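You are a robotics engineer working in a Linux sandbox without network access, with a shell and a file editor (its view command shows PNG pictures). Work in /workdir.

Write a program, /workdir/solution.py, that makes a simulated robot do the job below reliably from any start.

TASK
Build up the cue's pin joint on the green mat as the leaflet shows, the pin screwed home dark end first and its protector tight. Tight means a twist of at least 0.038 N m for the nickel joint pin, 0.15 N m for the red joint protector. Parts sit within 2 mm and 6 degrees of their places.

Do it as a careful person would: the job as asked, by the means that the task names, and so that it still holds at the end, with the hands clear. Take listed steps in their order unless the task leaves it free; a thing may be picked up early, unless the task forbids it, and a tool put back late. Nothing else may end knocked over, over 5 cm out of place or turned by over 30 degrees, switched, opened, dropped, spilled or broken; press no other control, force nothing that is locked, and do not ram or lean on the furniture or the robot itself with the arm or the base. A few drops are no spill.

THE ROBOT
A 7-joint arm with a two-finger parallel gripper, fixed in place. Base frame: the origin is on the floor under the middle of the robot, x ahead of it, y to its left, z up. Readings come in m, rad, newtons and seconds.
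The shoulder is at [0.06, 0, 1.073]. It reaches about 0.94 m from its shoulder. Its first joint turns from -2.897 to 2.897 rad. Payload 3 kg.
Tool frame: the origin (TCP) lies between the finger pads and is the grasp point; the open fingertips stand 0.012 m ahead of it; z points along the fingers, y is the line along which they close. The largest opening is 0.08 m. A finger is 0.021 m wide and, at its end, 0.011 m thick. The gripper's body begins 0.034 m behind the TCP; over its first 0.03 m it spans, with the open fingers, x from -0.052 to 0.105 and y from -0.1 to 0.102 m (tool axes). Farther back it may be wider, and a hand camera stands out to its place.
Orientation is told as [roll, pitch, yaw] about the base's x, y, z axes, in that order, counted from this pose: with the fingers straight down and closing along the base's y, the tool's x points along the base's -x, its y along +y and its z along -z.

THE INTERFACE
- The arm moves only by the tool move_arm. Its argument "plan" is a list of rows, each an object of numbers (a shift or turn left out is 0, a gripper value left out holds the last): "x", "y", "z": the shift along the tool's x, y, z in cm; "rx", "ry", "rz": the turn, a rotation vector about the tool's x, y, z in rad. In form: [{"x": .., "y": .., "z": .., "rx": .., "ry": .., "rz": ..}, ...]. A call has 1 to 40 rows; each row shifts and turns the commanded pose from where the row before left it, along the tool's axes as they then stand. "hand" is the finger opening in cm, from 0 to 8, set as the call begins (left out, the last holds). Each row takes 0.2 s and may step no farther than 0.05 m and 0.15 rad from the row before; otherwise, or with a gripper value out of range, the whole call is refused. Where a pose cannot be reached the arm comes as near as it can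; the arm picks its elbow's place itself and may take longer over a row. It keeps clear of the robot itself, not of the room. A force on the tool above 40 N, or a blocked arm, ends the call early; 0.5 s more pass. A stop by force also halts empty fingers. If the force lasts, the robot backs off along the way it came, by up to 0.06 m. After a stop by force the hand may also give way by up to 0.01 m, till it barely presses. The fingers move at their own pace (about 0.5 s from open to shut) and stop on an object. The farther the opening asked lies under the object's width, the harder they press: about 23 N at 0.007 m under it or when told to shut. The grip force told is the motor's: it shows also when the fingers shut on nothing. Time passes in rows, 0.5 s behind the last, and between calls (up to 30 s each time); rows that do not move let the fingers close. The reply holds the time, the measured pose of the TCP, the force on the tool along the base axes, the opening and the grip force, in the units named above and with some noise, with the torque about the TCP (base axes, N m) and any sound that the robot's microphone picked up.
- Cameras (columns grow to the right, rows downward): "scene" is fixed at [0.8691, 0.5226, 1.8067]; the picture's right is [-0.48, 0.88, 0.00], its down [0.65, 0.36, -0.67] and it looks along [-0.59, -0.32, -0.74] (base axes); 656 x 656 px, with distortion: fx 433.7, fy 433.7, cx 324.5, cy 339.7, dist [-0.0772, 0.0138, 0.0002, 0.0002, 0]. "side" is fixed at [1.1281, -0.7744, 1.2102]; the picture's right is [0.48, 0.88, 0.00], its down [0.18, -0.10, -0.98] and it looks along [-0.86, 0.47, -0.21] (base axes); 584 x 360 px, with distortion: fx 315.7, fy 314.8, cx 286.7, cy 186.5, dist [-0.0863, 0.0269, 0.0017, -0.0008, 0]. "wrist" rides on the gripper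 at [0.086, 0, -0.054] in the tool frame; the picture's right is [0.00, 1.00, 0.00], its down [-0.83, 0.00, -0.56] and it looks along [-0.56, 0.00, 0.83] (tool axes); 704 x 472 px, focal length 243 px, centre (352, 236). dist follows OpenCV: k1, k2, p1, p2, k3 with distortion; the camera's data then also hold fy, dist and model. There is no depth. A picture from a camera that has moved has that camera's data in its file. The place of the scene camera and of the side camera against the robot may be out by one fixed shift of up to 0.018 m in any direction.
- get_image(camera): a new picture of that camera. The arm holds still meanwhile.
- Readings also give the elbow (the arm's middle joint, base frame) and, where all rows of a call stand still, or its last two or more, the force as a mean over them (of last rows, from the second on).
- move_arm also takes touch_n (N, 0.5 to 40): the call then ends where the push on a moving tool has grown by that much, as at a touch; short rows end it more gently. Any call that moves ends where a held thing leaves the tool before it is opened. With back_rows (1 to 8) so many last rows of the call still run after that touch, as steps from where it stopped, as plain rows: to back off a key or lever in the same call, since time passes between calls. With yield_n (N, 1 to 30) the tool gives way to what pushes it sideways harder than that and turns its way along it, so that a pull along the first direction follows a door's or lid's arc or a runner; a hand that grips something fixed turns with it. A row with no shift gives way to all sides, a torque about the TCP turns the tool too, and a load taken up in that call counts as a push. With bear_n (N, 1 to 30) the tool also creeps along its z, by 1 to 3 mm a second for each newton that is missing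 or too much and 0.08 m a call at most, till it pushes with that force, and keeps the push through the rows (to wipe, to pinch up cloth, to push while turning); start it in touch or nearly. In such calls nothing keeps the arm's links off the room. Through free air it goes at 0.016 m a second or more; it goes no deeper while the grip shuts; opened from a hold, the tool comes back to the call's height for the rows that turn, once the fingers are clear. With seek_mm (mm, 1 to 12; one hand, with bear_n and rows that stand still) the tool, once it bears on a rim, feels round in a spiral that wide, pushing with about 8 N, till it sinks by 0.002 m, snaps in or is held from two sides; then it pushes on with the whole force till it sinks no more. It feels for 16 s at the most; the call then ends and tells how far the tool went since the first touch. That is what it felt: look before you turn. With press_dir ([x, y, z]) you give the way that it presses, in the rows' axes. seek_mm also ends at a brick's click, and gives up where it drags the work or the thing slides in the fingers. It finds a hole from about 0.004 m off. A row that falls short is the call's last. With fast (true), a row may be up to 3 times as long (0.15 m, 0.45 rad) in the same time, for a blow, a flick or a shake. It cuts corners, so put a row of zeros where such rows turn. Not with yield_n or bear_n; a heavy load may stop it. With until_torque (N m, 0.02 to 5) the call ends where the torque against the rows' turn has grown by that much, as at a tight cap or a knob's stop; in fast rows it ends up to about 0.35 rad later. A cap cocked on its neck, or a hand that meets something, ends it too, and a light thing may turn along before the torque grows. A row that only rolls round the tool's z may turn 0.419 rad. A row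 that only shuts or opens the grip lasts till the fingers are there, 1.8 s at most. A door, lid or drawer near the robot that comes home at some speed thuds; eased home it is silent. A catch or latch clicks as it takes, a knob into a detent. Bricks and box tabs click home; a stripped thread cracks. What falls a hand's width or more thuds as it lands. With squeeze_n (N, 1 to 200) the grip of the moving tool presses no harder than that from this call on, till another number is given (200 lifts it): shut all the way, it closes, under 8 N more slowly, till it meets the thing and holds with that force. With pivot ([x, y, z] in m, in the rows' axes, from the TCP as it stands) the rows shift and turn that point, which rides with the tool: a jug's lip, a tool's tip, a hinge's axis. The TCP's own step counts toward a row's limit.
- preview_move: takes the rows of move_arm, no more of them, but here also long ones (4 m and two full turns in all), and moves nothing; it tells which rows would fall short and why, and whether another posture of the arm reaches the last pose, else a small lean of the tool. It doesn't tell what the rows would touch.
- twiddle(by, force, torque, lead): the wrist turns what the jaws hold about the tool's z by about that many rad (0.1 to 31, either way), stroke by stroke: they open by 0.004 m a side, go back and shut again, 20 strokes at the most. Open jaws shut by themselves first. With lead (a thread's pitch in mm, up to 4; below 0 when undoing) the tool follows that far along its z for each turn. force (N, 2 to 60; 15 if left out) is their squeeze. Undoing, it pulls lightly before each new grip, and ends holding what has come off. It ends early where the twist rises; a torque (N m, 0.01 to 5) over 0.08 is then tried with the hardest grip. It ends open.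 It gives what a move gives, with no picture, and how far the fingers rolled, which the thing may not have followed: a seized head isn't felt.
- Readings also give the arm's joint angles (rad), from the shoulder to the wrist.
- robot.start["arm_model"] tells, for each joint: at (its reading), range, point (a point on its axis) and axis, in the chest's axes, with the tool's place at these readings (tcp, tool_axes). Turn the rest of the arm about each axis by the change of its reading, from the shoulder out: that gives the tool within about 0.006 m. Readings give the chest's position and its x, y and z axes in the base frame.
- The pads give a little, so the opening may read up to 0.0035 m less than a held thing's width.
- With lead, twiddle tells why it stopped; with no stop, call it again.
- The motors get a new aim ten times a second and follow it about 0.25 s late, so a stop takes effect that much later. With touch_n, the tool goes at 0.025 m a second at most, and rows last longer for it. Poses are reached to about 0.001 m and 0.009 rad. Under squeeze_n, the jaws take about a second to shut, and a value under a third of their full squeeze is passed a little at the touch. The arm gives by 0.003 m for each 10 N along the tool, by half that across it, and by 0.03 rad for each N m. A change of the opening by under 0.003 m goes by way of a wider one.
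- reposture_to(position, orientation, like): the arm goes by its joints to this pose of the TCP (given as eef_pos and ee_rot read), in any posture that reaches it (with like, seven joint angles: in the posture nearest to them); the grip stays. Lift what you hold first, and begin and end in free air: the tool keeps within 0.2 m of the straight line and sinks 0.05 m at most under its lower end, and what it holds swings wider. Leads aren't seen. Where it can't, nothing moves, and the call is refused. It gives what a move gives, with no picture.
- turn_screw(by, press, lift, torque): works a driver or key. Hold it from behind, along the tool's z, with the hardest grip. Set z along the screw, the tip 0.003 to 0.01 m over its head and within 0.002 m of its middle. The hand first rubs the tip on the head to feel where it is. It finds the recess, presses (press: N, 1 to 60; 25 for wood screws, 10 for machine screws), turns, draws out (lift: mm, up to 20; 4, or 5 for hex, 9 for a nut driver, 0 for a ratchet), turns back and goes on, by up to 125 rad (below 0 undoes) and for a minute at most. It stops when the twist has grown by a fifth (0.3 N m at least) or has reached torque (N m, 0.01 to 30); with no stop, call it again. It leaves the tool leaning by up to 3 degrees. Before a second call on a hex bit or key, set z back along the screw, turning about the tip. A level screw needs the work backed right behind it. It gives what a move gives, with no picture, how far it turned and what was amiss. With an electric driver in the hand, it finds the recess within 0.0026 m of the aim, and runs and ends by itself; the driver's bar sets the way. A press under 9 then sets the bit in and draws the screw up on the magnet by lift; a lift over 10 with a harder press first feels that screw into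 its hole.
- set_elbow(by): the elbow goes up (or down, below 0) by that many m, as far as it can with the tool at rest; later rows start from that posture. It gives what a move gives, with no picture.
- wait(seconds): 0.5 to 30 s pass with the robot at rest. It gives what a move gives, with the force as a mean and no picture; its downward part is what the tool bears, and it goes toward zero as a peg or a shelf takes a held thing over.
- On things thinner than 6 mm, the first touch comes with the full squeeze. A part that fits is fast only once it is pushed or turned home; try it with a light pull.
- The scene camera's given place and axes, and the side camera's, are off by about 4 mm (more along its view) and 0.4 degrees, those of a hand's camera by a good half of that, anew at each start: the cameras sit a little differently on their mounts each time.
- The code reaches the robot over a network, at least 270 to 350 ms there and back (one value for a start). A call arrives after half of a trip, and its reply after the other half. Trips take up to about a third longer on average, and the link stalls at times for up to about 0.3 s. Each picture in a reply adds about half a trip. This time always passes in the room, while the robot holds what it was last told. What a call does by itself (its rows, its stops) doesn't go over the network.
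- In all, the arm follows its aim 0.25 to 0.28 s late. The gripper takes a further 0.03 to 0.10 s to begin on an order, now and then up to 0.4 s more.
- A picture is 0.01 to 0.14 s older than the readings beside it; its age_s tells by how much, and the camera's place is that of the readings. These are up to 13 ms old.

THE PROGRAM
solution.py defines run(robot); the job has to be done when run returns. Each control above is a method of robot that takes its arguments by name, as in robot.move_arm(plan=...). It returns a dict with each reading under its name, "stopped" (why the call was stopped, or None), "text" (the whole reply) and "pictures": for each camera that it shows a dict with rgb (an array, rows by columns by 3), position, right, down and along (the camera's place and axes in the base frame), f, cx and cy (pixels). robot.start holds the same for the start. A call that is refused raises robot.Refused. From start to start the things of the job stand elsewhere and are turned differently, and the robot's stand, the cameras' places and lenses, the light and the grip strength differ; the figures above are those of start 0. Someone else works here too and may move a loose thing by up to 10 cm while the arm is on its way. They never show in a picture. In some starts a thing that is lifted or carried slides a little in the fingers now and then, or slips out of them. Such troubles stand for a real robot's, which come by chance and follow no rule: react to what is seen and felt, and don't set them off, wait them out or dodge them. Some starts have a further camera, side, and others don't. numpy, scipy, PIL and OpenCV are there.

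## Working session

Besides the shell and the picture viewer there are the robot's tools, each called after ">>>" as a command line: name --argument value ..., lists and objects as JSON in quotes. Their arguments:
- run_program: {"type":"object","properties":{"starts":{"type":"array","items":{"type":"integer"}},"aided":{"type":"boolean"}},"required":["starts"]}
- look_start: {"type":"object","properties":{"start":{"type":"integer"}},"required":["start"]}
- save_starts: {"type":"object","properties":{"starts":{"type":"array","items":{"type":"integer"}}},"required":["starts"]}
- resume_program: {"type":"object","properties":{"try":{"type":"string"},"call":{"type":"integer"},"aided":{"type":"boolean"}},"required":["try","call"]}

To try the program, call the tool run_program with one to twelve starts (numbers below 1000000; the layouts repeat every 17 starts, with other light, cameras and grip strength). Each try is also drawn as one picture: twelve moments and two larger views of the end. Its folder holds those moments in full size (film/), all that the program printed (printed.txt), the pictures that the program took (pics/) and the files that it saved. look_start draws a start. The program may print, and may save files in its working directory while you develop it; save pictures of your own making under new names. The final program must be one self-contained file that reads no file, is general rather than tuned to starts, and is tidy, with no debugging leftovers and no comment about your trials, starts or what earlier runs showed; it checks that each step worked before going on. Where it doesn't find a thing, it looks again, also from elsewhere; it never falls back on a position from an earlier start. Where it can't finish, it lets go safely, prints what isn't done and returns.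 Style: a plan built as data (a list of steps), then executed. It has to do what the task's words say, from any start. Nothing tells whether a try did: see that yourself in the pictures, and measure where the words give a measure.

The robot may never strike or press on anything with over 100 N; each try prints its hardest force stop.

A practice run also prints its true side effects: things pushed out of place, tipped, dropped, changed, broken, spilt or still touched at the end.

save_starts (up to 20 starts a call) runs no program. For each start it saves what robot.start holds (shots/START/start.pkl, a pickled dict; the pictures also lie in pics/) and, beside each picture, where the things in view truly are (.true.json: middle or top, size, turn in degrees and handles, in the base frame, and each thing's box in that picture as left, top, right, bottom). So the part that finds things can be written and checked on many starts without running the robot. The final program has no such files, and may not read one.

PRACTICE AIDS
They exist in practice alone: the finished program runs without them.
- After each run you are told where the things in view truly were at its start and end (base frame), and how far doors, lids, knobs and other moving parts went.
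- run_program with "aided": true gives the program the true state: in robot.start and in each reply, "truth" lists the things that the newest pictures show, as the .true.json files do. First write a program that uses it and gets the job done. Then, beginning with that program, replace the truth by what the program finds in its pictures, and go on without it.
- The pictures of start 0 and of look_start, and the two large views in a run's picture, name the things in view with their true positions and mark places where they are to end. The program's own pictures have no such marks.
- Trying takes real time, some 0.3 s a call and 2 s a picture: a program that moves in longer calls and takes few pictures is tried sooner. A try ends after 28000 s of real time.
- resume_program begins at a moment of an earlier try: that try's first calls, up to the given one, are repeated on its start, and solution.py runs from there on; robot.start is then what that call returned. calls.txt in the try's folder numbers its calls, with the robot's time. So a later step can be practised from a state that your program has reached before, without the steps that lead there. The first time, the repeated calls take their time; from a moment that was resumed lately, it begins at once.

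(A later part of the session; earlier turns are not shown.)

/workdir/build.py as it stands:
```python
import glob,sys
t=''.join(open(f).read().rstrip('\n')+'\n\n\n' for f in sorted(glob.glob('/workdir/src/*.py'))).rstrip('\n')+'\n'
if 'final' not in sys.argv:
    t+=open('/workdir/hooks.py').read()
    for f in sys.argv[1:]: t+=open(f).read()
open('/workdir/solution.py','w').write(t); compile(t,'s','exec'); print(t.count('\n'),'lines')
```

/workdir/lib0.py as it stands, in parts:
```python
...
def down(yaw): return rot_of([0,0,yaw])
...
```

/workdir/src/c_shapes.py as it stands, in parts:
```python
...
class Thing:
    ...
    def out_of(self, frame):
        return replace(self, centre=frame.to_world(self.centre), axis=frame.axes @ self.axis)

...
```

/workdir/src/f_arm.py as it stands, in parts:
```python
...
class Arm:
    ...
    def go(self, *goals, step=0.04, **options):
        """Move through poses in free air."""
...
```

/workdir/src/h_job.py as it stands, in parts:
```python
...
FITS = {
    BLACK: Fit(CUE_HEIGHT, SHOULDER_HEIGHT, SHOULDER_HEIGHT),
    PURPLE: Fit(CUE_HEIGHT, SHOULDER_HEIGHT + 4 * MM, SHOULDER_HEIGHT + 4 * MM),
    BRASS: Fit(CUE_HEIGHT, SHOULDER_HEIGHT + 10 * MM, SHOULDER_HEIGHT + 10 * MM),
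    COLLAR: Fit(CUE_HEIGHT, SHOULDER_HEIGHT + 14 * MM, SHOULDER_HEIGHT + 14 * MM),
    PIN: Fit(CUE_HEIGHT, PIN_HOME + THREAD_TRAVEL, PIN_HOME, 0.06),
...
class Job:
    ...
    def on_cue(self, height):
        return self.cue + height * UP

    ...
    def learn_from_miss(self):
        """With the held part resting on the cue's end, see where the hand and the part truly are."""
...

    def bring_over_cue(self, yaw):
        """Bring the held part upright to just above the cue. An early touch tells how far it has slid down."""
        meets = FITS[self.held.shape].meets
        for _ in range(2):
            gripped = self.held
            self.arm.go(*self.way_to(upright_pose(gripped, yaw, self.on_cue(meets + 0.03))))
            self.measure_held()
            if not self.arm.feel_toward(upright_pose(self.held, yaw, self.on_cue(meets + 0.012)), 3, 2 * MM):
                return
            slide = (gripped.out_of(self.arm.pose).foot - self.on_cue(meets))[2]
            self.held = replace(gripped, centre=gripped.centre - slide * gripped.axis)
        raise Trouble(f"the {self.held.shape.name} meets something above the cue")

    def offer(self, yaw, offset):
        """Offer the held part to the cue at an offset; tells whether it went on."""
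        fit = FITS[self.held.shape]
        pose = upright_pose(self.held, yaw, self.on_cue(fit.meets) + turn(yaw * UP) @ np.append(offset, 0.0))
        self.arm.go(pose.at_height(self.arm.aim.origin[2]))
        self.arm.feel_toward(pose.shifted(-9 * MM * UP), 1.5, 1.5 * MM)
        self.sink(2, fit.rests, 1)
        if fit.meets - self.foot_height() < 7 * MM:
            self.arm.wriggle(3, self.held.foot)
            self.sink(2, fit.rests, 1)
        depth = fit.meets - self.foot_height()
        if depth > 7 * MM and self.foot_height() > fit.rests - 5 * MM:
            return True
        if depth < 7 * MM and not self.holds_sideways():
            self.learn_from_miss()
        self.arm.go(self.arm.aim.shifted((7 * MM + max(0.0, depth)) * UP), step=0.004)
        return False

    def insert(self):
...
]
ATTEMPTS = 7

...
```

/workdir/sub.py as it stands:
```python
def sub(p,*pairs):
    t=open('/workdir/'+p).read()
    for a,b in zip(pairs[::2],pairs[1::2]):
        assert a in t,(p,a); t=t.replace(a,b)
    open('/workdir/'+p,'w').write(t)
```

>>> run_program --starts '[213,214,215,216,217,218,219,220,225]'

```text
start 213: the program ran to its end; ended at 905 s after 276 calls; force stops 0; side effects: none; picture: runs/042_start213/film.png
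truly, at the start (base frame, m): black joint ring middle [0.136, 0.51, 0.742], turned -132.0 degrees; purple stitch ring middle [0.232, 0.664, 0.743], turned 151.0 degrees; brass joint ring middle [0.146, 0.665, 0.742], turned 147.0 degrees; cream joint collar middle [0.45, 0.667, 0.748], turned -84.0 degrees; nickel joint pin middle [0.39, 0.585, 0.788], turned -4.0 degrees; red joint protector middle [0.258, 0.508, 0.764], turned -90.0 degrees; joint parts board middle [0.31, 0.591, 0.755], turned -4.0 degrees
truly, at the end (base frame, m): black joint ring middle [0.29, 0.753, 0.794], turned -139.0 degrees; purple stitch ring middle [0.29, 0.753, 0.799], turned 151.0 degrees; brass joint ring middle [0.29, 0.753, 0.804], turned 140.0 degrees; cream joint collar middle [0.29, 0.753, 0.814], turned -70.0 degrees; nickel joint pin middle [0.29, 0.753, 0.822], turned 11.0 degrees; red joint protector middle [0.29, 0.753, 0.847], turned -82.0 degrees; joint parts board middle [0.31, 0.591, 0.755], turned -4.0 degrees; pin joint leaflet middle [0.226, 0.932, 0.873], turned 18.0 degrees; screw-in bumper middle [0.61, 0.733, 0.875], turned 0.0 degrees; blue chalk box middle [0.04, 0.628, 0.751], turned 8.0 degrees; cream butt cap middle [0.61, 0.733, 0.872], turned 0.0 degrees; red trim ring middle [0.61, 0.733, 0.858], turned 0.0 degrees; black stitch ring middle [0.61, 0.733, 0.853], turned 0.0 degrees; green tip tin middle [0.04, 0.723, 0.748], turned -6.0 degrees; cracked sleeve middle [0.61, 0.733, 0.818], turned 0.0 degrees; white mailer right inner wall middle [-0.062, 0.65, 0.741], turned to 0.0 degrees (shut 90.0, open 0.0)
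truly, parts that move: white mailer right inner wall turns from 90 (shut) to 0 (open) degrees: 0 at the start, 0 to 0 on the way, 0 at the end; white mailer right wall top turns from 90 (shut) to 0 (open) degrees: 0 at the start, 0 to 0 on the way, 0 at the end; white mailer right outer wall turns from 90 (shut) to 0 (open) degrees: -0 at the start, -0 to -0 on the way, -0 at the end; white mailer right front ear turns from 90 (shut) to 0 (open) degrees: -0 at the start, -0 to -0 on the way, -0 at the end; white mailer right back ear turns from 90 (shut) to 0 (open) degrees: 0 at the start, 0 to 0 on the way, 0 at the end; white mailer right lid wing turns from 90 (shut) to 0 (open) degrees: 0 at the start, 0 to 0 on the way, 0 at the end; white mailer front wall turns from 90 (shut) to 0 (open) degrees: 0 at the start, 0 to 0 on the way, 0 at the end
The pin joint is built.

start 214: the program ran to its end; ended at 997 s after 289 calls; force stops 0; side effects: none; picture: runs/042_start214/film.png
truly, at the start (base frame, m): black joint ring middle [0.399, 0.508, 0.742], turned 83.0 degrees; purple stitch ring middle [0.246, 0.399, 0.743], turned -17.0 degrees; cream joint collar middle [0.438, 0.519, 0.748], turned 102.0 degrees; nickel joint pin middle [0.471, 0.453, 0.788], turned 0.0 degrees; red joint protector middle [0.383, 0.382, 0.764], turned -133.0 degrees; white mailer right outer wall middle [-0.028, 0.5, 0.741], turned to -0.0 degrees (shut 90.0, open 0.0); white mailer right wall top middle [0.005, 0.5, 0.741], turned to 0.0 degrees (shut 90.0, open 0.0); white mailer right front ear middle [-0.038, 0.417, 0.741], turned to -0.0 degrees (shut 90.0, open 0.0); white mailer right inner wall middle [0.038, 0.5, 0.741], turned to 0.0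 degrees (shut 90.0, open 0.0); white mailer right back ear middle [-0.038, 0.583, 0.741], turned to 0.0 degrees (shut 90.0, open 0.0); white mailer middle [-0.145, 0.5, 0.741], turned 0.0 degrees; white mailer front wall middle [-0.145, 0.416, 0.741], turned to 0.0 degrees (shut 90.0, open 0.0); blue chalk box middle [0.14, 0.478, 0.751], turned 8.0 degrees; white mailer back wall middle [-0.145, 0.585, 0.741], turned to -0.0 degrees (shut 90.0, open 0.0); green tip tin middle [0.14, 0.573, 0.748], turned -6.0 degrees; white mailer right lid wing middle [-0.044, 0.669, 0.741], turned to 0.0 degrees (shut 90.0, open 0.0)
truly, at the end (base frame, m): purple stitch ring middle [0.39, 0.603, 0.799], turned -27.0 degrees; brass joint ring middle [0.39, 0.603, 0.804], turned 25.0 degrees; cream joint collar middle [0.39, 0.603, 0.814], turned 87.0 degrees; red joint protector middle [0.39, 0.603, 0.847], turned -125.0 degrees; joint parts board middle [0.39, 0.453, 0.755], turned 0.0 degrees; screw-in bumper middle [0.71, 0.583, 0.875], turned 0.0 degrees; cream butt cap middle [0.71, 0.583, 0.872], turned 0.0 degrees; blue chalk box middle [0.14, 0.478, 0.751], turned 8.0 degrees; green tip tin middle [0.14, 0.573, 0.748], turned -6.0 degrees; cracked sleeve middle [0.71, 0.583, 0.818], turned 0.0 degrees; pin joint leaflet middle [0.342, 0.814, 0.873], turned 2.0 degrees; white mailer right inner wall middle [0.038, 0.5, 0.741], turned to 0.0 degrees (shut 90.0, open 0.0)
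truly, parts that move: white mailer right outer wall turns from 90 (shut) to 0 (open) degrees: -0 at the start, -0 to -0 on the way, -0 at the end; white mailer right wall top turns from 90 (shut) to 0 (open) degrees: 0 at the start, 0 to 0 on the way, 0 at the end; white mailer right front ear turns from 90 (shut) to 0 (open) degrees: -0 at the start, -0 to -0 on the way, -0 at the end; white mailer right inner wall turns from 90 (shut) to 0 (open) degrees: 0 at the start, 0 to 0 on the way, 0 at the end; white mailer right back ear turns from 90 (shut) to 0 (open) degrees: 0 at the start, 0 to 0 on the way, 0 at the end; white mailer front wall turns from 90 (shut) to 0 (open) degrees: 0 at the start, 0 to 0 on the way, 0 at the end; white mailer back wall turns from 90 (shut) to 0 (open) degrees: -0 at the start, -0 to -0 on the way, -0 at the end; white mailer right lid wing turns from 90 (shut) to 0 (open) degrees: 0 at the start, 0 to 0 on the way, 0 at the end
put on the brass joint ring: the brass joint ring is no longer where it was
The pin joint is built.

start 215: the program ran to its end; ended at 999 s after 293 calls; force stops 0; side effects: none; picture: runs/042_start215/film.png
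truly, at the start (base frame, m): black joint ring middle [0.147, 0.521, 0.742], turned -176.0 degrees; purple stitch ring middle [0.166, 0.678, 0.743], turned 95.0 degrees; brass joint ring middle [0.218, 0.548, 0.742], turned -174.0 degrees; cream joint collar middle [0.274, 0.682, 0.748], turned 35.0 degrees; nickel joint pin middle [0.321, 0.603, 0.788], turned 0.0 degrees; red joint protector middle [0.328, 0.724, 0.764], turned 166.0 degrees; joint parts board middle [0.24, 0.603, 0.755], turned 0.0 degrees
truly, at the end (base frame, m): black joint ring middle [0.24, 0.753, 0.794], turned 176.0 degrees; purple stitch ring middle [0.24, 0.753, 0.799], turned 62.0 degrees; brass joint ring middle [0.24, 0.753, 0.804], turned -174.0 degrees; cream joint collar middle [0.24, 0.753, 0.814], turned 44.0 degrees; red joint protector middle [0.24, 0.753, 0.847], turned 136.0 degrees; joint parts board middle [0.24, 0.603, 0.755], turned 0.0 degrees; pin joint leaflet middle [0.192, 0.928, 0.873], turned -5.0 degrees; cream butt cap middle [0.56, 0.733, 0.872], turned 0.0 degrees; blue chalk box middle [-0.01, 0.628, 0.751], turned 8.0 degrees; cracked sleeve middle [0.56, 0.733, 0.818], turned 0.0 degrees; green tip tin middle [-0.01, 0.723, 0.748], turned -6.0 degrees; white mailer right inner wall middle [-0.112, 0.65, 0.741], turned to 0.0 degrees (shut 90.0, open 0.0)
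truly, parts that move: white mailer right inner wall turns from 90 (shut) to 0 (open) degrees: 0 at the start, 0 to 0 on the way, 0 at the end; white mailer right wall top turns from 90 (shut) to 0 (open) degrees: 0 at the start, 0 to 0 on the way, 0 at the end; white mailer right outer wall turns from 90 (shut) to 0 (open) degrees: -0 at the start, -0 to -0 on the way, -0 at the end; white mailer right front ear turns from 90 (shut) to 0 (open) degrees: -0 at the start, -0 to -0 on the way, -0 at the end; white mailer right back ear turns from 90 (shut) to 0 (open) degrees: 0 at the start, 0 to 0 on the way, 0 at the end; white mailer right lid wing turns from 90 (shut) to 0 (open) degrees: 0 at the start, 0 to 0 on the way, 0 at the end; white mailer front wall turns from 90 (shut) to 0 (open) degrees: 0 at the start, 0 to 0 on the way, 0 at the end
put on the purple stitch ring: the purple stitch ring is no longer where it was
The pin joint is built.

start 216: the program ran to its end; ended at 905 s after 264 calls; force stops 0; side effects: none; picture: runs/042_start216/film.png
truly, at the start (base frame, m): black joint ring middle [0.468, 0.431, 0.742], turned 111.0 degrees; brass joint ring middle [0.42, 0.572, 0.742], turned 102.0 degrees; cream joint collar middle [0.34, 0.48, 0.758], turned 105.0 degrees; nickel joint pin middle [0.464, 0.508, 0.788], turned -1.0 degrees; red joint protector middle [0.519, 0.624, 0.764], turned -21.0 degrees
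truly, at the end (base frame, m): black joint ring middle [0.39, 0.653, 0.794], turned 126.0 degrees; purple stitch ring middle [0.39, 0.653, 0.799], turned 39.0 degrees; brass joint ring middle [0.39, 0.653, 0.804], turned 88.0 degrees; cream joint collar middle [0.391, 0.653, 0.814], turned 90.0 degrees; red joint protector middle [0.39, 0.653, 0.847], turned -13.0 degrees; joint parts board middle [0.383, 0.509, 0.755], turned -1.0 degrees; cream butt cap middle [0.71, 0.633, 0.872], turned 0.0 degrees; blue chalk box middle [0.14, 0.528, 0.751], turned 8.0 degrees; cracked sleeve middle [0.71, 0.633, 0.818], turned 0.0 degrees; green tip tin middle [0.14, 0.623, 0.748], turned -6.0 degrees; pin joint leaflet middle [0.321, 0.889, 0.873], turned -18.0 degrees; white mailer right inner wall middle [0.038, 0.55, 0.741], turned to 0.0 degrees (shut 90.0, open 0.0)
truly, parts that move: white mailer right inner wall turns from 90 (shut) to 0 (open) degrees: 0 at the start, 0 to 0 on the way, 0 at the end; white mailer right outer wall turns from 90 (shut) to 0 (open) degrees: -0 at the start, -0 to -0 on the way, -0 at the end; white mailer right front ear turns from 90 (shut) to 0 (open) degrees: -0 at the start, -0 to -0 on the way, -0 at the end; white mailer right back ear turns from 90 (shut) to 0 (open) degrees: 0 at the start, 0 to 0 on the way, 0 at the end; white mailer right lid wing turns from 90 (shut) to 0 (open) degrees: 0 at the start, 0 to 0 on the way, 0 at the end; white mailer right wall top turns from 90 (shut) to 0 (open) degrees: 0 at the start, 0 to 0 on the way, 0 at the end; white mailer front wall turns from 90 (shut) to 0 (open) degrees: 0 at the start, 0 to 0 on the way, 0 at the end; white mailer back wall turns from 90 (shut) to 0 (open) degrees: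 -0 at the start, -0 to -0 on the way, -0 at the end
The pin joint is built.

start 217: the program ran to its end; ended at 954 s after 285 calls; force stops 0; side effects: none; picture: runs/042_start217/film.png
truly, at the start (base frame, m): black joint ring middle [0.376, 0.378, 0.742], turned 96.0 degrees; purple stitch ring middle [0.11, 0.414, 0.743], turned 123.0 degrees; brass joint ring middle [0.19, 0.465, 0.752], turned 72.0 degrees; cream joint collar middle [0.426, 0.377, 0.748], turned 132.0 degrees; nickel joint pin middle [0.371, 0.453, 0.788], turned 0.0 degrees; red joint protector middle [0.283, 0.521, 0.764], turned -42.0 degrees
truly, at the end (base frame, m): black joint ring middle [0.29, 0.603, 0.794], turned 59.0 degrees; purple stitch ring middle [0.29, 0.603, 0.799], turned -151.0 degrees; brass joint ring middle [0.29, 0.603, 0.804], turned 5.0 degrees; cream joint collar middle [0.29, 0.603, 0.814], turned -180.0 degrees; red joint protector middle [0.29, 0.603, 0.847], turned -36.0 degrees; joint parts board middle [0.29, 0.453, 0.755], turned 0.0 degrees; screw-in bumper middle [0.61, 0.583, 0.875], turned 0.0 degrees; cream butt cap middle [0.61, 0.583, 0.872], turned 0.0 degrees; red trim ring middle [0.61, 0.583, 0.858], turned 0.0 degrees; black stitch ring middle [0.61, 0.583, 0.853], turned 0.0 degrees; blue chalk box middle [0.04, 0.478, 0.751], turned 8.0 degrees; cracked sleeve middle [0.61, 0.583, 0.818], turned 0.0 degrees; green tip tin middle [0.04, 0.573, 0.748], turned -6.0 degrees; pin joint leaflet middle [0.217, 0.858, 0.873], turned 16.0 degrees; white mailer right inner wall middle [-0.062, 0.5, 0.741], turned to 0.0 degrees (shut 90.0, open 0.0)
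truly, parts that move: white mailer right inner wall turns from 90 (shut) to 0 (open) degrees: 0 at the start, 0 to 0 on the way, 0 at the end; white mailer right wall top turns from 90 (shut) to 0 (open) degrees: 0 at the start, 0 to 0 on the way, 0 at the end; white mailer right outer wall turns from 90 (shut) to 0 (open) degrees: -0 at the start, -0 to -0 on the way, -0 at the end; white mailer right front ear turns from 90 (shut) to 0 (open) degrees: -0 at the start, -0 to -0 on the way, -0 at the end; white mailer right back ear turns from 90 (shut) to 0 (open) degrees: 0 at the start, 0 to 0 on the way, 0 at the end; white mailer right lid wing turns from 90 (shut) to 0 (open) degrees: 0 at the start, 0 to 0 on the way, 0 at the end; white mailer front wall turns from 90 (shut) to 0 (open) degrees: 0 at the start, 0 to 0 on the way, 0 at the end
put on the cream collar: the cream joint collar is not to be seen
The pin joint is built.

start 218: the program ran to its end; ended at 1607 s after 506 calls; force stops 0; side effects: none; picture: runs/042_start218/film.png
truly, at the start (base frame, m): purple stitch ring middle [0.32, 0.419, 0.743], turned 85.0 degrees; brass joint ring middle [0.241, 0.467, 0.749], turned -141.0 degrees; cream joint collar middle [0.022, 0.417, 0.748], turned -68.0 degrees; nickel joint pin middle [0.271, 0.503, 0.788], turned 0.0 degrees; red joint protector middle [0.359, 0.581, 0.764], turned 168.0 degrees; joint parts board middle [0.19, 0.503, 0.755], turned 0.0 degrees; screw-in bumper middle [0.51, 0.633, 0.875], turned 0.0 degrees; cream butt cap middle [0.51, 0.633, 0.872], turned 0.0 degrees; black stitch ring middle [0.51, 0.633, 0.853], turned 0.0 degrees; cracked sleeve middle [0.51, 0.633, 0.818], turned 0.0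 degrees
truly, at the end (base frame, m): purple stitch ring middle [0.19, 0.653, 0.799], turned 152.0 degrees; brass joint ring middle [0.19, 0.653, 0.804], turned -120.0 degrees; cream joint collar middle [0.19, 0.653, 0.814], turned -105.0 degrees; nickel joint pin middle [0.19, 0.653, 0.822], turned -56.0 degrees; red joint protector middle [0.19, 0.653, 0.847], turned 175.0 degrees; joint parts board middle [0.189, 0.503, 0.755], turned 0.0 degrees; cream butt cap middle [0.51, 0.633, 0.872], turned 0.0 degrees; blue chalk box middle [-0.06, 0.528, 0.751], turned 8.0 degrees; cracked sleeve middle [0.51, 0.633, 0.818], turned 0.0 degrees; green tip tin middle [-0.06, 0.623, 0.748], turned -6.0 degrees; pin joint leaflet middle [0.135, 0.904, 0.873], turned 5.0 degrees; white mailer right inner wall middle [-0.162, 0.55, 0.741], turned to 0.0 degrees (shut 90.0, open 0.0)
truly, parts that move: white mailer right inner wall turns from 90 (shut) to 0 (open) degrees: 0 at the start, 0 to 0 on the way, 0 at the end; white mailer right outer wall turns from 90 (shut) to 0 (open) degrees: -0 at the start, -0 to -0 on the way, -0 at the end; white mailer right front ear turns from 90 (shut) to 0 (open) degrees: -0 at the start, -0 to -0 on the way, -0 at the end; white mailer right back ear turns from 90 (shut) to 0 (open) degrees: 0 at the start, 0 to 0 on the way, 0 at the end; white mailer right lid wing turns from 90 (shut) to 0 (open) degrees: 0 at the start, 0 to 0 on the way, 0 at the end; white mailer right wall top turns from 90 (shut) to 0 (open) degrees: 0 at the start, 0 to 0 on the way, 0 at the end; white mailer front wall turns from 90 (shut) to 0 (open) degrees: 0 at the start, 0 to 0 on the way, 0 at the end; white mailer back wall turns from 90 (shut)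 to 0 (open) degrees: -0 at the start, -0 to -0 on the way, -0 at the end
put on the purple stitch ring: the purple stitch ring is no longer where it was
put on the brass joint ring: the brass joint ring does not go on
put in the pin, dark end first: a move was stopped (stopped in row 8: the held thing left the tool; the commanded pose is now the measured one)
put in the pin, dark end first: a move was stopped (stopped in row 8: the held thing left the tool; the commanded pose is now the measured one)
put in the pin, dark end first: a move was stopped (stopped in row 9: the held thing left the tool; the commanded pose is now the measured one)
The pin joint is built.

start 219: the program ran to its end; ended at 933 s after 276 calls; force stops 0; side effects: none; picture: runs/042_start219/film.png
truly, at the start (base frame, m): black joint ring middle [0.334, 0.483, 0.742], turned -36.0 degrees; purple stitch ring middle [0.3, 0.598, 0.748], turned 111.0 degrees; brass joint ring middle [0.158, 0.577, 0.742], turned -157.0 degrees; cream joint collar middle [0.229, 0.604, 0.752], turned -41.0 degrees; nickel joint pin middle [0.413, 0.554, 0.788], turned -2.0 degrees; red joint protector middle [0.229, 0.727, 0.764], turned 84.0 degrees; blue chalk box middle [0.09, 0.578, 0.751], turned 8.0 degrees; joint parts board middle [0.332, 0.557, 0.755], turned -2.0 degrees; green tip tin middle [0.09, 0.673, 0.748], turned -6.0 degrees; white mailer right inner wall middle [-0.012, 0.6, 0.741], turned to 0.0 degrees (shut 90.0, open 0.0); white mailer right front ear middle [-0.088, 0.517, 0.741], turned to -0.0 degrees (shut 90.0, open 0.0)
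truly, at the end (base frame, m): black joint ring middle [0.34, 0.703, 0.794], turned -21.0 degrees; purple stitch ring middle [0.34, 0.703, 0.799], turned 112.0 degrees; brass joint ring middle [0.34, 0.703, 0.804], turned 120.0 degrees; cream joint collar middle [0.34, 0.703, 0.814], turned -45.0 degrees; nickel joint pin middle [0.34, 0.703, 0.822], turned 13.0 degrees; red joint protector middle [0.34, 0.703, 0.847], turned 69.0 degrees; joint parts board middle [0.332, 0.556, 0.755], turned -2.0 degrees; screw-in bumper middle [0.66, 0.683, 0.875], turned 0.0 degrees; cream butt cap middle [0.66, 0.683, 0.872], turned 0.0 degrees; blue chalk box middle [0.09, 0.578, 0.751], turned 8.0 degrees; cracked sleeve middle [0.66, 0.683, 0.818], turned 0.0 degrees; green tip tin middle [0.09, 0.673, 0.748], turned -6.0 degrees; pin joint leaflet middle [0.288, 0.975, 0.873], turned 5.0 degrees; white mailer right inner wall middle [-0.012, 0.6, 0.741], turned to 0.0 degrees (shut 90.0, open 0.0)
truly, parts that move: white mailer right inner wall turns from 90 (shut) to 0 (open) degrees: 0 at the start, 0 to 0 on the way, 0 at the end; white mailer right front ear turns from 90 (shut) to 0 (open) degrees: -0 at the start, -0 to -0 on the way, -0 at the end; white mailer right wall top turns from 90 (shut) to 0 (open) degrees: 0 at the start, 0 to 0 on the way, 0 at the end; white mailer right outer wall turns from 90 (shut) to 0 (open) degrees: -0 at the start, -0 to -0 on the way, -0 at the end; white mailer right back ear turns from 90 (shut) to 0 (open) degrees: 0 at the start, 0 to 0 on the way, 0 at the end; white mailer right lid wing turns from 90 (shut) to 0 (open) degrees: 0 at the start, 0 to 0 on the way, 0 at the end; white mailer front wall turns from 90 (shut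) to 0 (open) degrees: 0 at the start, 0 to 0 on the way, 0 at the end; white mailer back wall turns from 90 (shut) to 0 (open) degrees: -0 at the start, -0 to -0 on the way, -0 at the end
The pin joint is built.

start 220: the program ran to its end; ended at 895 s after 264 calls; force stops 0; side effects: none; picture: runs/042_start220/film.png
truly, at the start (base frame, m): black joint ring middle [0.732, -0.019, 0.742], turned 119.0 degrees; purple stitch ring middle [0.62, 0.296, 0.743], turned -95.0 degrees; brass joint ring middle [0.517, 0.155, 0.742], turned -60.0 degrees; cream joint collar middle [0.808, 0.086, 0.748], turned -28.0 degrees; nickel joint pin middle [0.638, 0.095, 0.788], turned -45.0 degrees; red joint protector middle [0.644, 0.35, 0.764], turned 100.0 degrees; joint parts board middle [0.581, 0.152, 0.755], turned -45.0 degrees; blue chalk box middle [0.472, 0.345, 0.751], turned -37.0 degrees; green tip tin middle [0.539, 0.412, 0.748], turned -51.0 degrees; white mailer right inner wall middle [0.416, 0.433, 0.741], turned to 0.0 degrees (shut 90.0, open 0.0); white mailer right wall top middle [0.393, 0.456, 0.741], turned to 0.0 degrees (shut 90.0, open 0.0); white mailer right front ear middle [0.303, 0.428, 0.741], turned to -0.0 degrees (shut 90.0, open 0.0)
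truly, at the end (base frame, m): black joint ring middle [0.737, 0.257, 0.794], turned -165.0 degrees; purple stitch ring middle [0.738, 0.257, 0.799], turned -93.0 degrees; brass joint ring middle [0.738, 0.257, 0.804], turned -60.0 degrees; cream joint collar middle [0.738, 0.257, 0.814], turned 3.0 degrees; nickel joint pin middle [0.737, 0.257, 0.822], turned -30.0 degrees; red joint protector middle [0.737, 0.257, 0.847], turned 100.0 degrees; joint parts board middle [0.581, 0.152, 0.755], turned -45.0 degrees; screw-in bumper middle [0.95, 0.016, 0.875], turned -45.0 degrees; cream butt cap middle [0.95, 0.016, 0.872], turned -45.0 degrees; blue chalk box middle [0.472, 0.345, 0.751], turned -37.0 degrees; pin joint leaflet middle [0.823, 0.445, 0.873], turned -48.0 degrees; cracked sleeve middle [0.95, 0.016, 0.818], turned -45.0 degrees; green tip tin middle [0.539, 0.412, 0.748], turned -51.0 degrees; white mailer right inner wall middle [0.416, 0.433, 0.741], turned to 0.0 degrees (shut 90.0, open 0.0)
truly, parts that move: white mailer right inner wall turns from 90 (shut) to 0 (open) degrees: 0 at the start, 0 to 0 on the way, 0 at the end; white mailer right wall top turns from 90 (shut) to 0 (open) degrees: 0 at the start, 0 to 0 on the way, 0 at the end; white mailer right front ear turns from 90 (shut) to 0 (open) degrees: -0 at the start, -0 to -0 on the way, -0 at the end; white mailer right outer wall turns from 90 (shut) to 0 (open) degrees: -0 at the start, -0 to -0 on the way, -0 at the end; white mailer right back ear turns from 90 (shut) to 0 (open) degrees: 0 at the start, 0 to 0 on the way, 0 at the end; white mailer right lid wing turns from 90 (shut) to 0 (open) degrees: 0 at the start, 0 to 0 on the way, 0 at the end; white mailer back wall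 turns from 90 (shut) to 0 (open) degrees: -0 at the start, -0 to -0 on the way, -0 at the end
The pin joint is built.

start 225: the program ran to its end; ended at 1290 s after 395 calls; force stops 0; side effects: none; picture: runs/042_start225/film.png
truly, at the start (base frame, m): black joint ring middle [0.059, 0.384, 0.742], turned -104.0 degrees; purple stitch ring middle [0.081, 0.527, 0.749], turned -130.0 degrees; brass joint ring middle [0.197, 0.517, 0.752], turned -83.0 degrees; cream joint collar middle [0.288, 0.564, 0.751], turned 2.0 degrees; nickel joint pin middle [0.329, 0.508, 0.788], turned -1.0 degrees; red joint protector middle [0.341, 0.393, 0.764], turned 137.0 degrees; blue chalk box middle [-0.06, 0.478, 0.751], turned 8.0 degrees; green tip tin middle [-0.06, 0.573, 0.748], turned -6.0 degrees; white mailer right inner wall middle [-0.162, 0.5, 0.741], turned to 0.0 degrees (shut 90.0, open 0.0); white mailer right outer wall middle [-0.228, 0.5, 0.741], turned to -0.0 degrees (shut 90.0, open 0.0); joint parts board middle [0.248, 0.51, 0.755], turned -1.0 degrees; white mailer right back ear middle [-0.238, 0.583, 0.741], turned to 0.0 degrees (shut 90.0, open 0.0)
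truly, at the end (base frame, m): purple stitch ring middle [0.19, 0.603, 0.799], turned 133.0 degrees; brass joint ring middle [0.19, 0.603, 0.804], turned -135.0 degrees; cream joint collar middle [0.19, 0.603, 0.814], turned 61.0 degrees; nickel joint pin middle [0.19, 0.603, 0.822], turned 6.0 degrees; red joint protector middle [0.19, 0.603, 0.847], turned -170.0 degrees; joint parts board middle [0.247, 0.51, 0.755], turned -1.0 degrees; screw-in bumper middle [0.51, 0.583, 0.875], turned 0.0 degrees; cream butt cap middle [0.51, 0.583, 0.872], turned 0.0 degrees; blue chalk box middle [-0.06, 0.478, 0.751], turned 8.0 degrees; cracked sleeve middle [0.51, 0.583, 0.818], turned 0.0 degrees; green tip tin middle [-0.06, 0.573, 0.748], turned -6.0 degrees; pin joint leaflet middle [0.12, 0.811, 0.873], turned 4.0 degrees; white mailer right inner wall middle [-0.162, 0.5, 0.741], turned to 0.0 degrees (shut 90.0, open 0.0)
truly, parts that move: white mailer right inner wall turns from 90 (shut) to 0 (open) degrees: 0 at the start, 0 to 0 on the way, 0 at the end; white mailer right outer wall turns from 90 (shut) to 0 (open) degrees: -0 at the start, -0 to -0 on the way, -0 at the end; white mailer right back ear turns from 90 (shut) to 0 (open) degrees: 0 at the start, 0 to 0 on the way, 0 at the end; white mailer right wall top turns from 90 (shut) to 0 (open) degrees: 0 at the start, 0 to 0 on the way, 0 at the end; white mailer right lid wing turns from 90 (shut) to 0 (open) degrees: 0 at the start, 0 to 0 on the way, 0 at the end; white mailer right front ear turns from 90 (shut) to 0 (open) degrees: -0 at the start, -0 to -0 on the way, -0 at the end; white mailer front wall turns from 90 (shut) to 0 (open) degrees: 0 at the start, 0 to 0 on the way, 0 at the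 end; white mailer back wall turns from 90 (shut) to 0 (open) degrees: -0 at the start, -0 to -0 on the way, -0 at the end
put on the cream collar: the cream joint collar sticks
put on the protector: the red joint protector is no longer where it was
The pin joint is built.
```

```bash
cd /workdir; python summ.py 042 217 218 225 | cut -c1-420
```

```text
042_start217:
  black sc0.79 dn0.9 s2:0.7 AT0.42
  purpl sc0.72 dn0.6 s2:-0.5 AT0.41
  brass sc0.68 dn-1.0 s2:-0.3 AT0.23
  cream sc0.11 !!the cream joint collar is not to be seen
  cream sc0.81 dn0.6 s2:-0.1 AT0.36
  pin sc0.54 s2:0.5 C0.52/9.8 scr C0.52/0.2 tig C0.51/-0.7
  prote sc0.80 m(6.5 0.6) s2:-0.2 C0.77/8.5 scr C0.78/-2.1 tig C0.76/-1.9 DONE real 882 cpu 94 mb 231
042_start218:
  black sc0.68 dn-2.0 s2:-1.2 AT0.33
  purpl sc0.63 !!the purple stitch ring is no longer where it was
  purpl AF0.04 sc0.54 dn-1.0 s2:-0.8 AT0.31
  brass sc0.55 tilt49/ lean26 dn1.3 m(-2.7 -0.7) m(-1.0 -0.6) m(-2.7 -0.6) m(-0.9 -0.6) m(-0.8 -0.8) !!the brass joint ring does not go on SETDOWN dn2.3
  brass AF0.04 sc0.80 dn-1.0 s2:-1.0 AT0.17
  cream sc0.70 dn1.1 s2:0.7 AT0.36
  pin sc0.48 <<#257 heard: thud | stopped in row 8: the held thing left the t>> !!a move was stopped (stopped in row 8: the held thing left the tool; th
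  pin C0.21/-3.5 sc0.69 tilt90/ dark0.97 dark-0.02 MK dn1.0 SETDOWN dn-0.2 sc0.67 tilt90/ dark1.03 dark0.00 lean-18 dn1.1 <<#321 heard: thud | stopped in row 8: the held thing left the t>> !!a move was stopped (stopped in row 8: the held thing left the tool; th
  pin C0.21/-3.0 sc0.70 tilt90/ dark0.82 dark0.00 MK dn0.0 !!a move was stopped (stopped in row 9: the held thing left the tool; th
  pin C0.21/-3.3 sc0.66 tilt90/ dark1.09 dark0.02 lean-18 dn-1.1 s2:0.3 C0.44/9.4 scr C0.46/-0.7 tig C0.47/-0.4
  prote sc0.73 s2:1.2 C0.68/7.8 scr C0.69/-1.5 tig C0.70/-1.3 DONE real 1429 cpu 186 mb 230
042_start225:
  black sc0.72 dn0.2 s2:0.2 AT0.35
  purpl sc0.59 tilt48/ lean-36 dn1.9 m(8.1 0.2) s2:0.7 AT0.35
  brass sc0.51 room1.2 dn1.0 s2:-0.9 AT0.17
  cream sc0.68 tilt90/ MK room2.7 dn-1.2 SETDOWN dn-0.2 sc0.70 tilt90/ lean24 room3.6 dn0.3 s2:8.8 s2:8.7 s4:7.5 s8:7.6 !!the cream joint collar sticks SETDOWN dn1.1
  cream AF0.04 sc0.68 tilt90/ lean24 dn1.5 s2:3.6 s2:3.5 s4:3.6 s8:3.2 AT0.35
  pin sc0.47 s2:0.3 C0.43/11.2 scr C0.43/-0.2 tig C0.45/-1.8
  prote sc0.74 !!the red joint protector is no longer where it was
  prote C0.17/2.5 sc0.66 s2:-0.1 C0.67/8.0 scr C0.70/-2.5 tig C0.69/-1.9 DONE real 1207 cpu 117 mb 229
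```

```bash
cd /workdir && sed -n '/STEP put on the cream/,/STEP put in/p' runs/042_start225/log.txt | grep -v "^    #.*mv[0-9]* t\|hand=" | cut -c1-150 | sed -n '17,62p'
```

```text
  POSE [185.  604.1 816.6]  yaw 1.51 lean -66 w 33 low 0 cost 0.3 room 5.0
  ONE pic 38 cream [188.4 602.8 899.4] tilt 0 sc 0.58 moved [ 0.9  0.  -4.1]
  HELD [-0.5  0.   4.9] pitch -65.9
    #171 mv10 bear_n=2 yield_n=1 t471 p 183.2 604.5 836.9 r 0.00 1.15 2.88 F -0.0 -0.4 1.8 M 0.01 w 20.9 g 24 
  SINK 2 over rest 20.3
    #172 mv12 bear_n=3 yield_n=1 t474 p 183.7 604.1 836.7 r 0.01 1.16 2.88 F -0.4 -0.6 3.1 M -0.02 w 20.9 g 24 
    #173 mv10 bear_n=2 yield_n=1 t477 p 183.2 604.4 836.7 r 0.01 1.16 2.89 F 0.3 -0.3 2.0 M 0.02 w 20.9 g 25 
  SINK 2 over rest 20.1
  OFFER cream [0.7 0. ] False
    #177 mv10 bear_n=2 yield_n=1 t485 p 185.7 605.2 837.0 r -0.02 1.15 2.86 F 0.0 -0.6 2.3 M 0.01 w 20.9 g 24 
  SINK 2 over rest 20.4
    #178 mv12 bear_n=3 yield_n=1 t488 p 185.3 605.1 837.1 r -0.01 1.15 2.87 F 0.3 -1.4 2.6 M -0.02 w 20.9 g 24 
    #179 mv10 bear_n=2 yield_n=1 t491 p 185.2 605.1 837.1 r -0.01 1.15 2.87 F 0.2 -0.5 2.1 M -0.01 w 20.9 g 24 
  SINK 2 over rest 20.5
  OFFER cream [0. 0.] False
    #183 mv10 bear_n=2 yield_n=1 t498 p 186.9 603.4 831.9 r 0.01 1.15 2.90 F 1.4 0.5 1.0 M -0.01 w 20.9 g 24 
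    #184 mv10 bear_n=2 yield_n=1 t501 p 185.6 604.1 825.6 r 0.01 1.15 2.90 F 0.0 -0.1 0.1 M 0.02 w 20.9 g 24 
    #185 mv10 bear_n=2 yield_n=1 t504 p 187.1 604.2 825.4 r 0.01 1.15 2.90 F 0.0 -0.2 1.8 M -0.07 w 20.9 g 25 
  SINK 2 over rest 8.8
  OFFER cream [0. 0.] True
    #186 mv10 bear_n=2 yield_n=1.5 t507 p 187.0 604.2 825.3 r 0.01 1.15 2.90 F 0.1 -0.3 2.2 M -0.03 w 20.9 g 24 
  SINK 2 over rest 8.7
    #187 mv10 bear_n=4 yield_n=1.5 t510 p 186.1 603.8 824.1 r 0.01 1.15 2.90 F 0.1 -0.9 3.6 M -0.04 w 20.9 g 24 
  SINK 4 over rest 7.5
    #188 mv10 bear_n=8 yield_n=1.5 t513 p 185.8 603.9 824.2 r 0.01 1.15 2.90 F -0.4 -1.9 6.9 M -0.03 w 20.9 g 24 
  SINK 8 over rest 7.6
!! put on the cream collar: the cream joint collar sticks
STEP let go real 529 cpu 80
  SETDOWN [-138.3 -191.8   15.5] yaw 2.32
    #194 mv4 bear_n=1.5 t534 p 51.1 413.8 757.4 r 0.00 -0.43 2.31 F -0.3 -0.2 2.2 M -0.02 w 20.9 g 24 
  DOWN 1.1
STEP put on the cream collar real 547 cpu 81
  ARRIVED pic 39 False 0.04
  CLOSE pic 42 cream [ 45.9 417.9 751.5] tilt 90 sc 0.68 rating 0.68
  POSE [ 47.4 416.  755.8]  yaw 0.66 lean 24 w 37 low 1 cost 0.3 room 5.0
    #212 mv4 bear_n=1.5 t586 p 46.9 415.6 755.0 r 0.00 -0.42 2.26 F -0.1 -0.2 1.6 M 0.02 w 37.1 g 0 
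  DOWN 1.5
  HELD [-0.5 -0.   4.9] pitch -65.9
  POSE [185.  604.1 816.6]  yaw 1.51 lean -66 w 33 low 0 cost 0.3 room 5.0
  ONE pic 43 cream [189.6 603.8 903.2] tilt 0 sc 0.60 moved [-0.7  0.3  1.8]
  HELD [-0.5  0.   4.9] pitch -65.9
    #222 mv10 bear_n=2 yield_n=1 t615 p 186.2 604.6 820.6 r 0.01 1.16 2.88 F 1.2 -0.1 0.4 M 0.00 w 21.5 g 24 
    #223 mv10 bear_n=2 yield_n=1 t618 p 186.2 604.6 820.1 r 0.00 1.16 2.88 F 0.3 -0.1 1.9 M -0.03 w 21.5 g 24 
  SINK 2 over rest 3.6
  OFFER cream [0.7 0. ] True
    #224 mv10 bear_n=2 yield_n=1.5 t620 p 186.2 604.6 820.1 r 0.00 1.15 2.88 F 0.3 -0.4 2.1 M 0.01 w 21.5 g 24 
```

```bash
cd /workdir && python - <<'E'
from sub import sub
sub('src/h_job.py','''            slide = (gripped.out_of(self.arm.pose).foot - self.on_cue(meets))[2]
            self.held = replace(gripped, centre=gripped.centre - slide * gripped.axis)
''','''            self.held = self.slid_down(gripped)
''','''    def bring_over_cue(self, yaw):
        """Bring the held part upright to just above the cue. An early touch tells how far it has slid down."""
''','''    def slid_down(self, held):
        """A held part, as far down in the fingers as an early touch on the cue shows it to be."""
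        slide = (held.out_of(self.arm.pose).foot - self.on_cue(FITS[held.shape].meets))[2]
        return replace(held, centre=held.centre - slide * held.axis)

    def bring_over_cue(self, yaw):
        """Bring the held part upright to just above the cue."""
''','''            self.learn_from_miss()
        self.arm.go(''','''            self.learn_from_miss()
        elif depth < 0:
            self.held = self.slid_down(self.held)
        self.arm.go(''','ATTEMPTS = 7','ATTEMPTS = 10')
E
python build.py; cat drop.py
```

```text
1847 lines


# dev only: let chosen parts go once, somewhere on the way to the cue, to exercise the recovery
_dropped=set(); _ins=Job.insert
def _insert(j):
    sh=j.held.shape; rng=np.random.default_rng(int(abs(j.station.origin[0]*1e7))%9973+len(_dropped))
    if sh not in _dropped and sh in (BRASS,COLLAR,PIN,PROTECTOR):
        _dropped.add(sh); a=j.arm.aim; share=rng.uniform(0,1); goal=j.on_cue(0.15)
        j.arm.go(a.shifted(share*(goal-a.origin)*[1,1,0]).at_height(max(a.origin[2],j.cruise_height(a))))
        j.arm.set_fingers(0.04); log('  DROP',sh.name.split()[0],j.station.to_local(j.arm.aim.origin)*1000); j.arm.call('wait',seconds=2)
        raise Trouble('DROPPED at %s'%(j.station.to_local(j.arm.aim.origin)*1000).round())
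    _ins(j)
Job.insert=_insert
```

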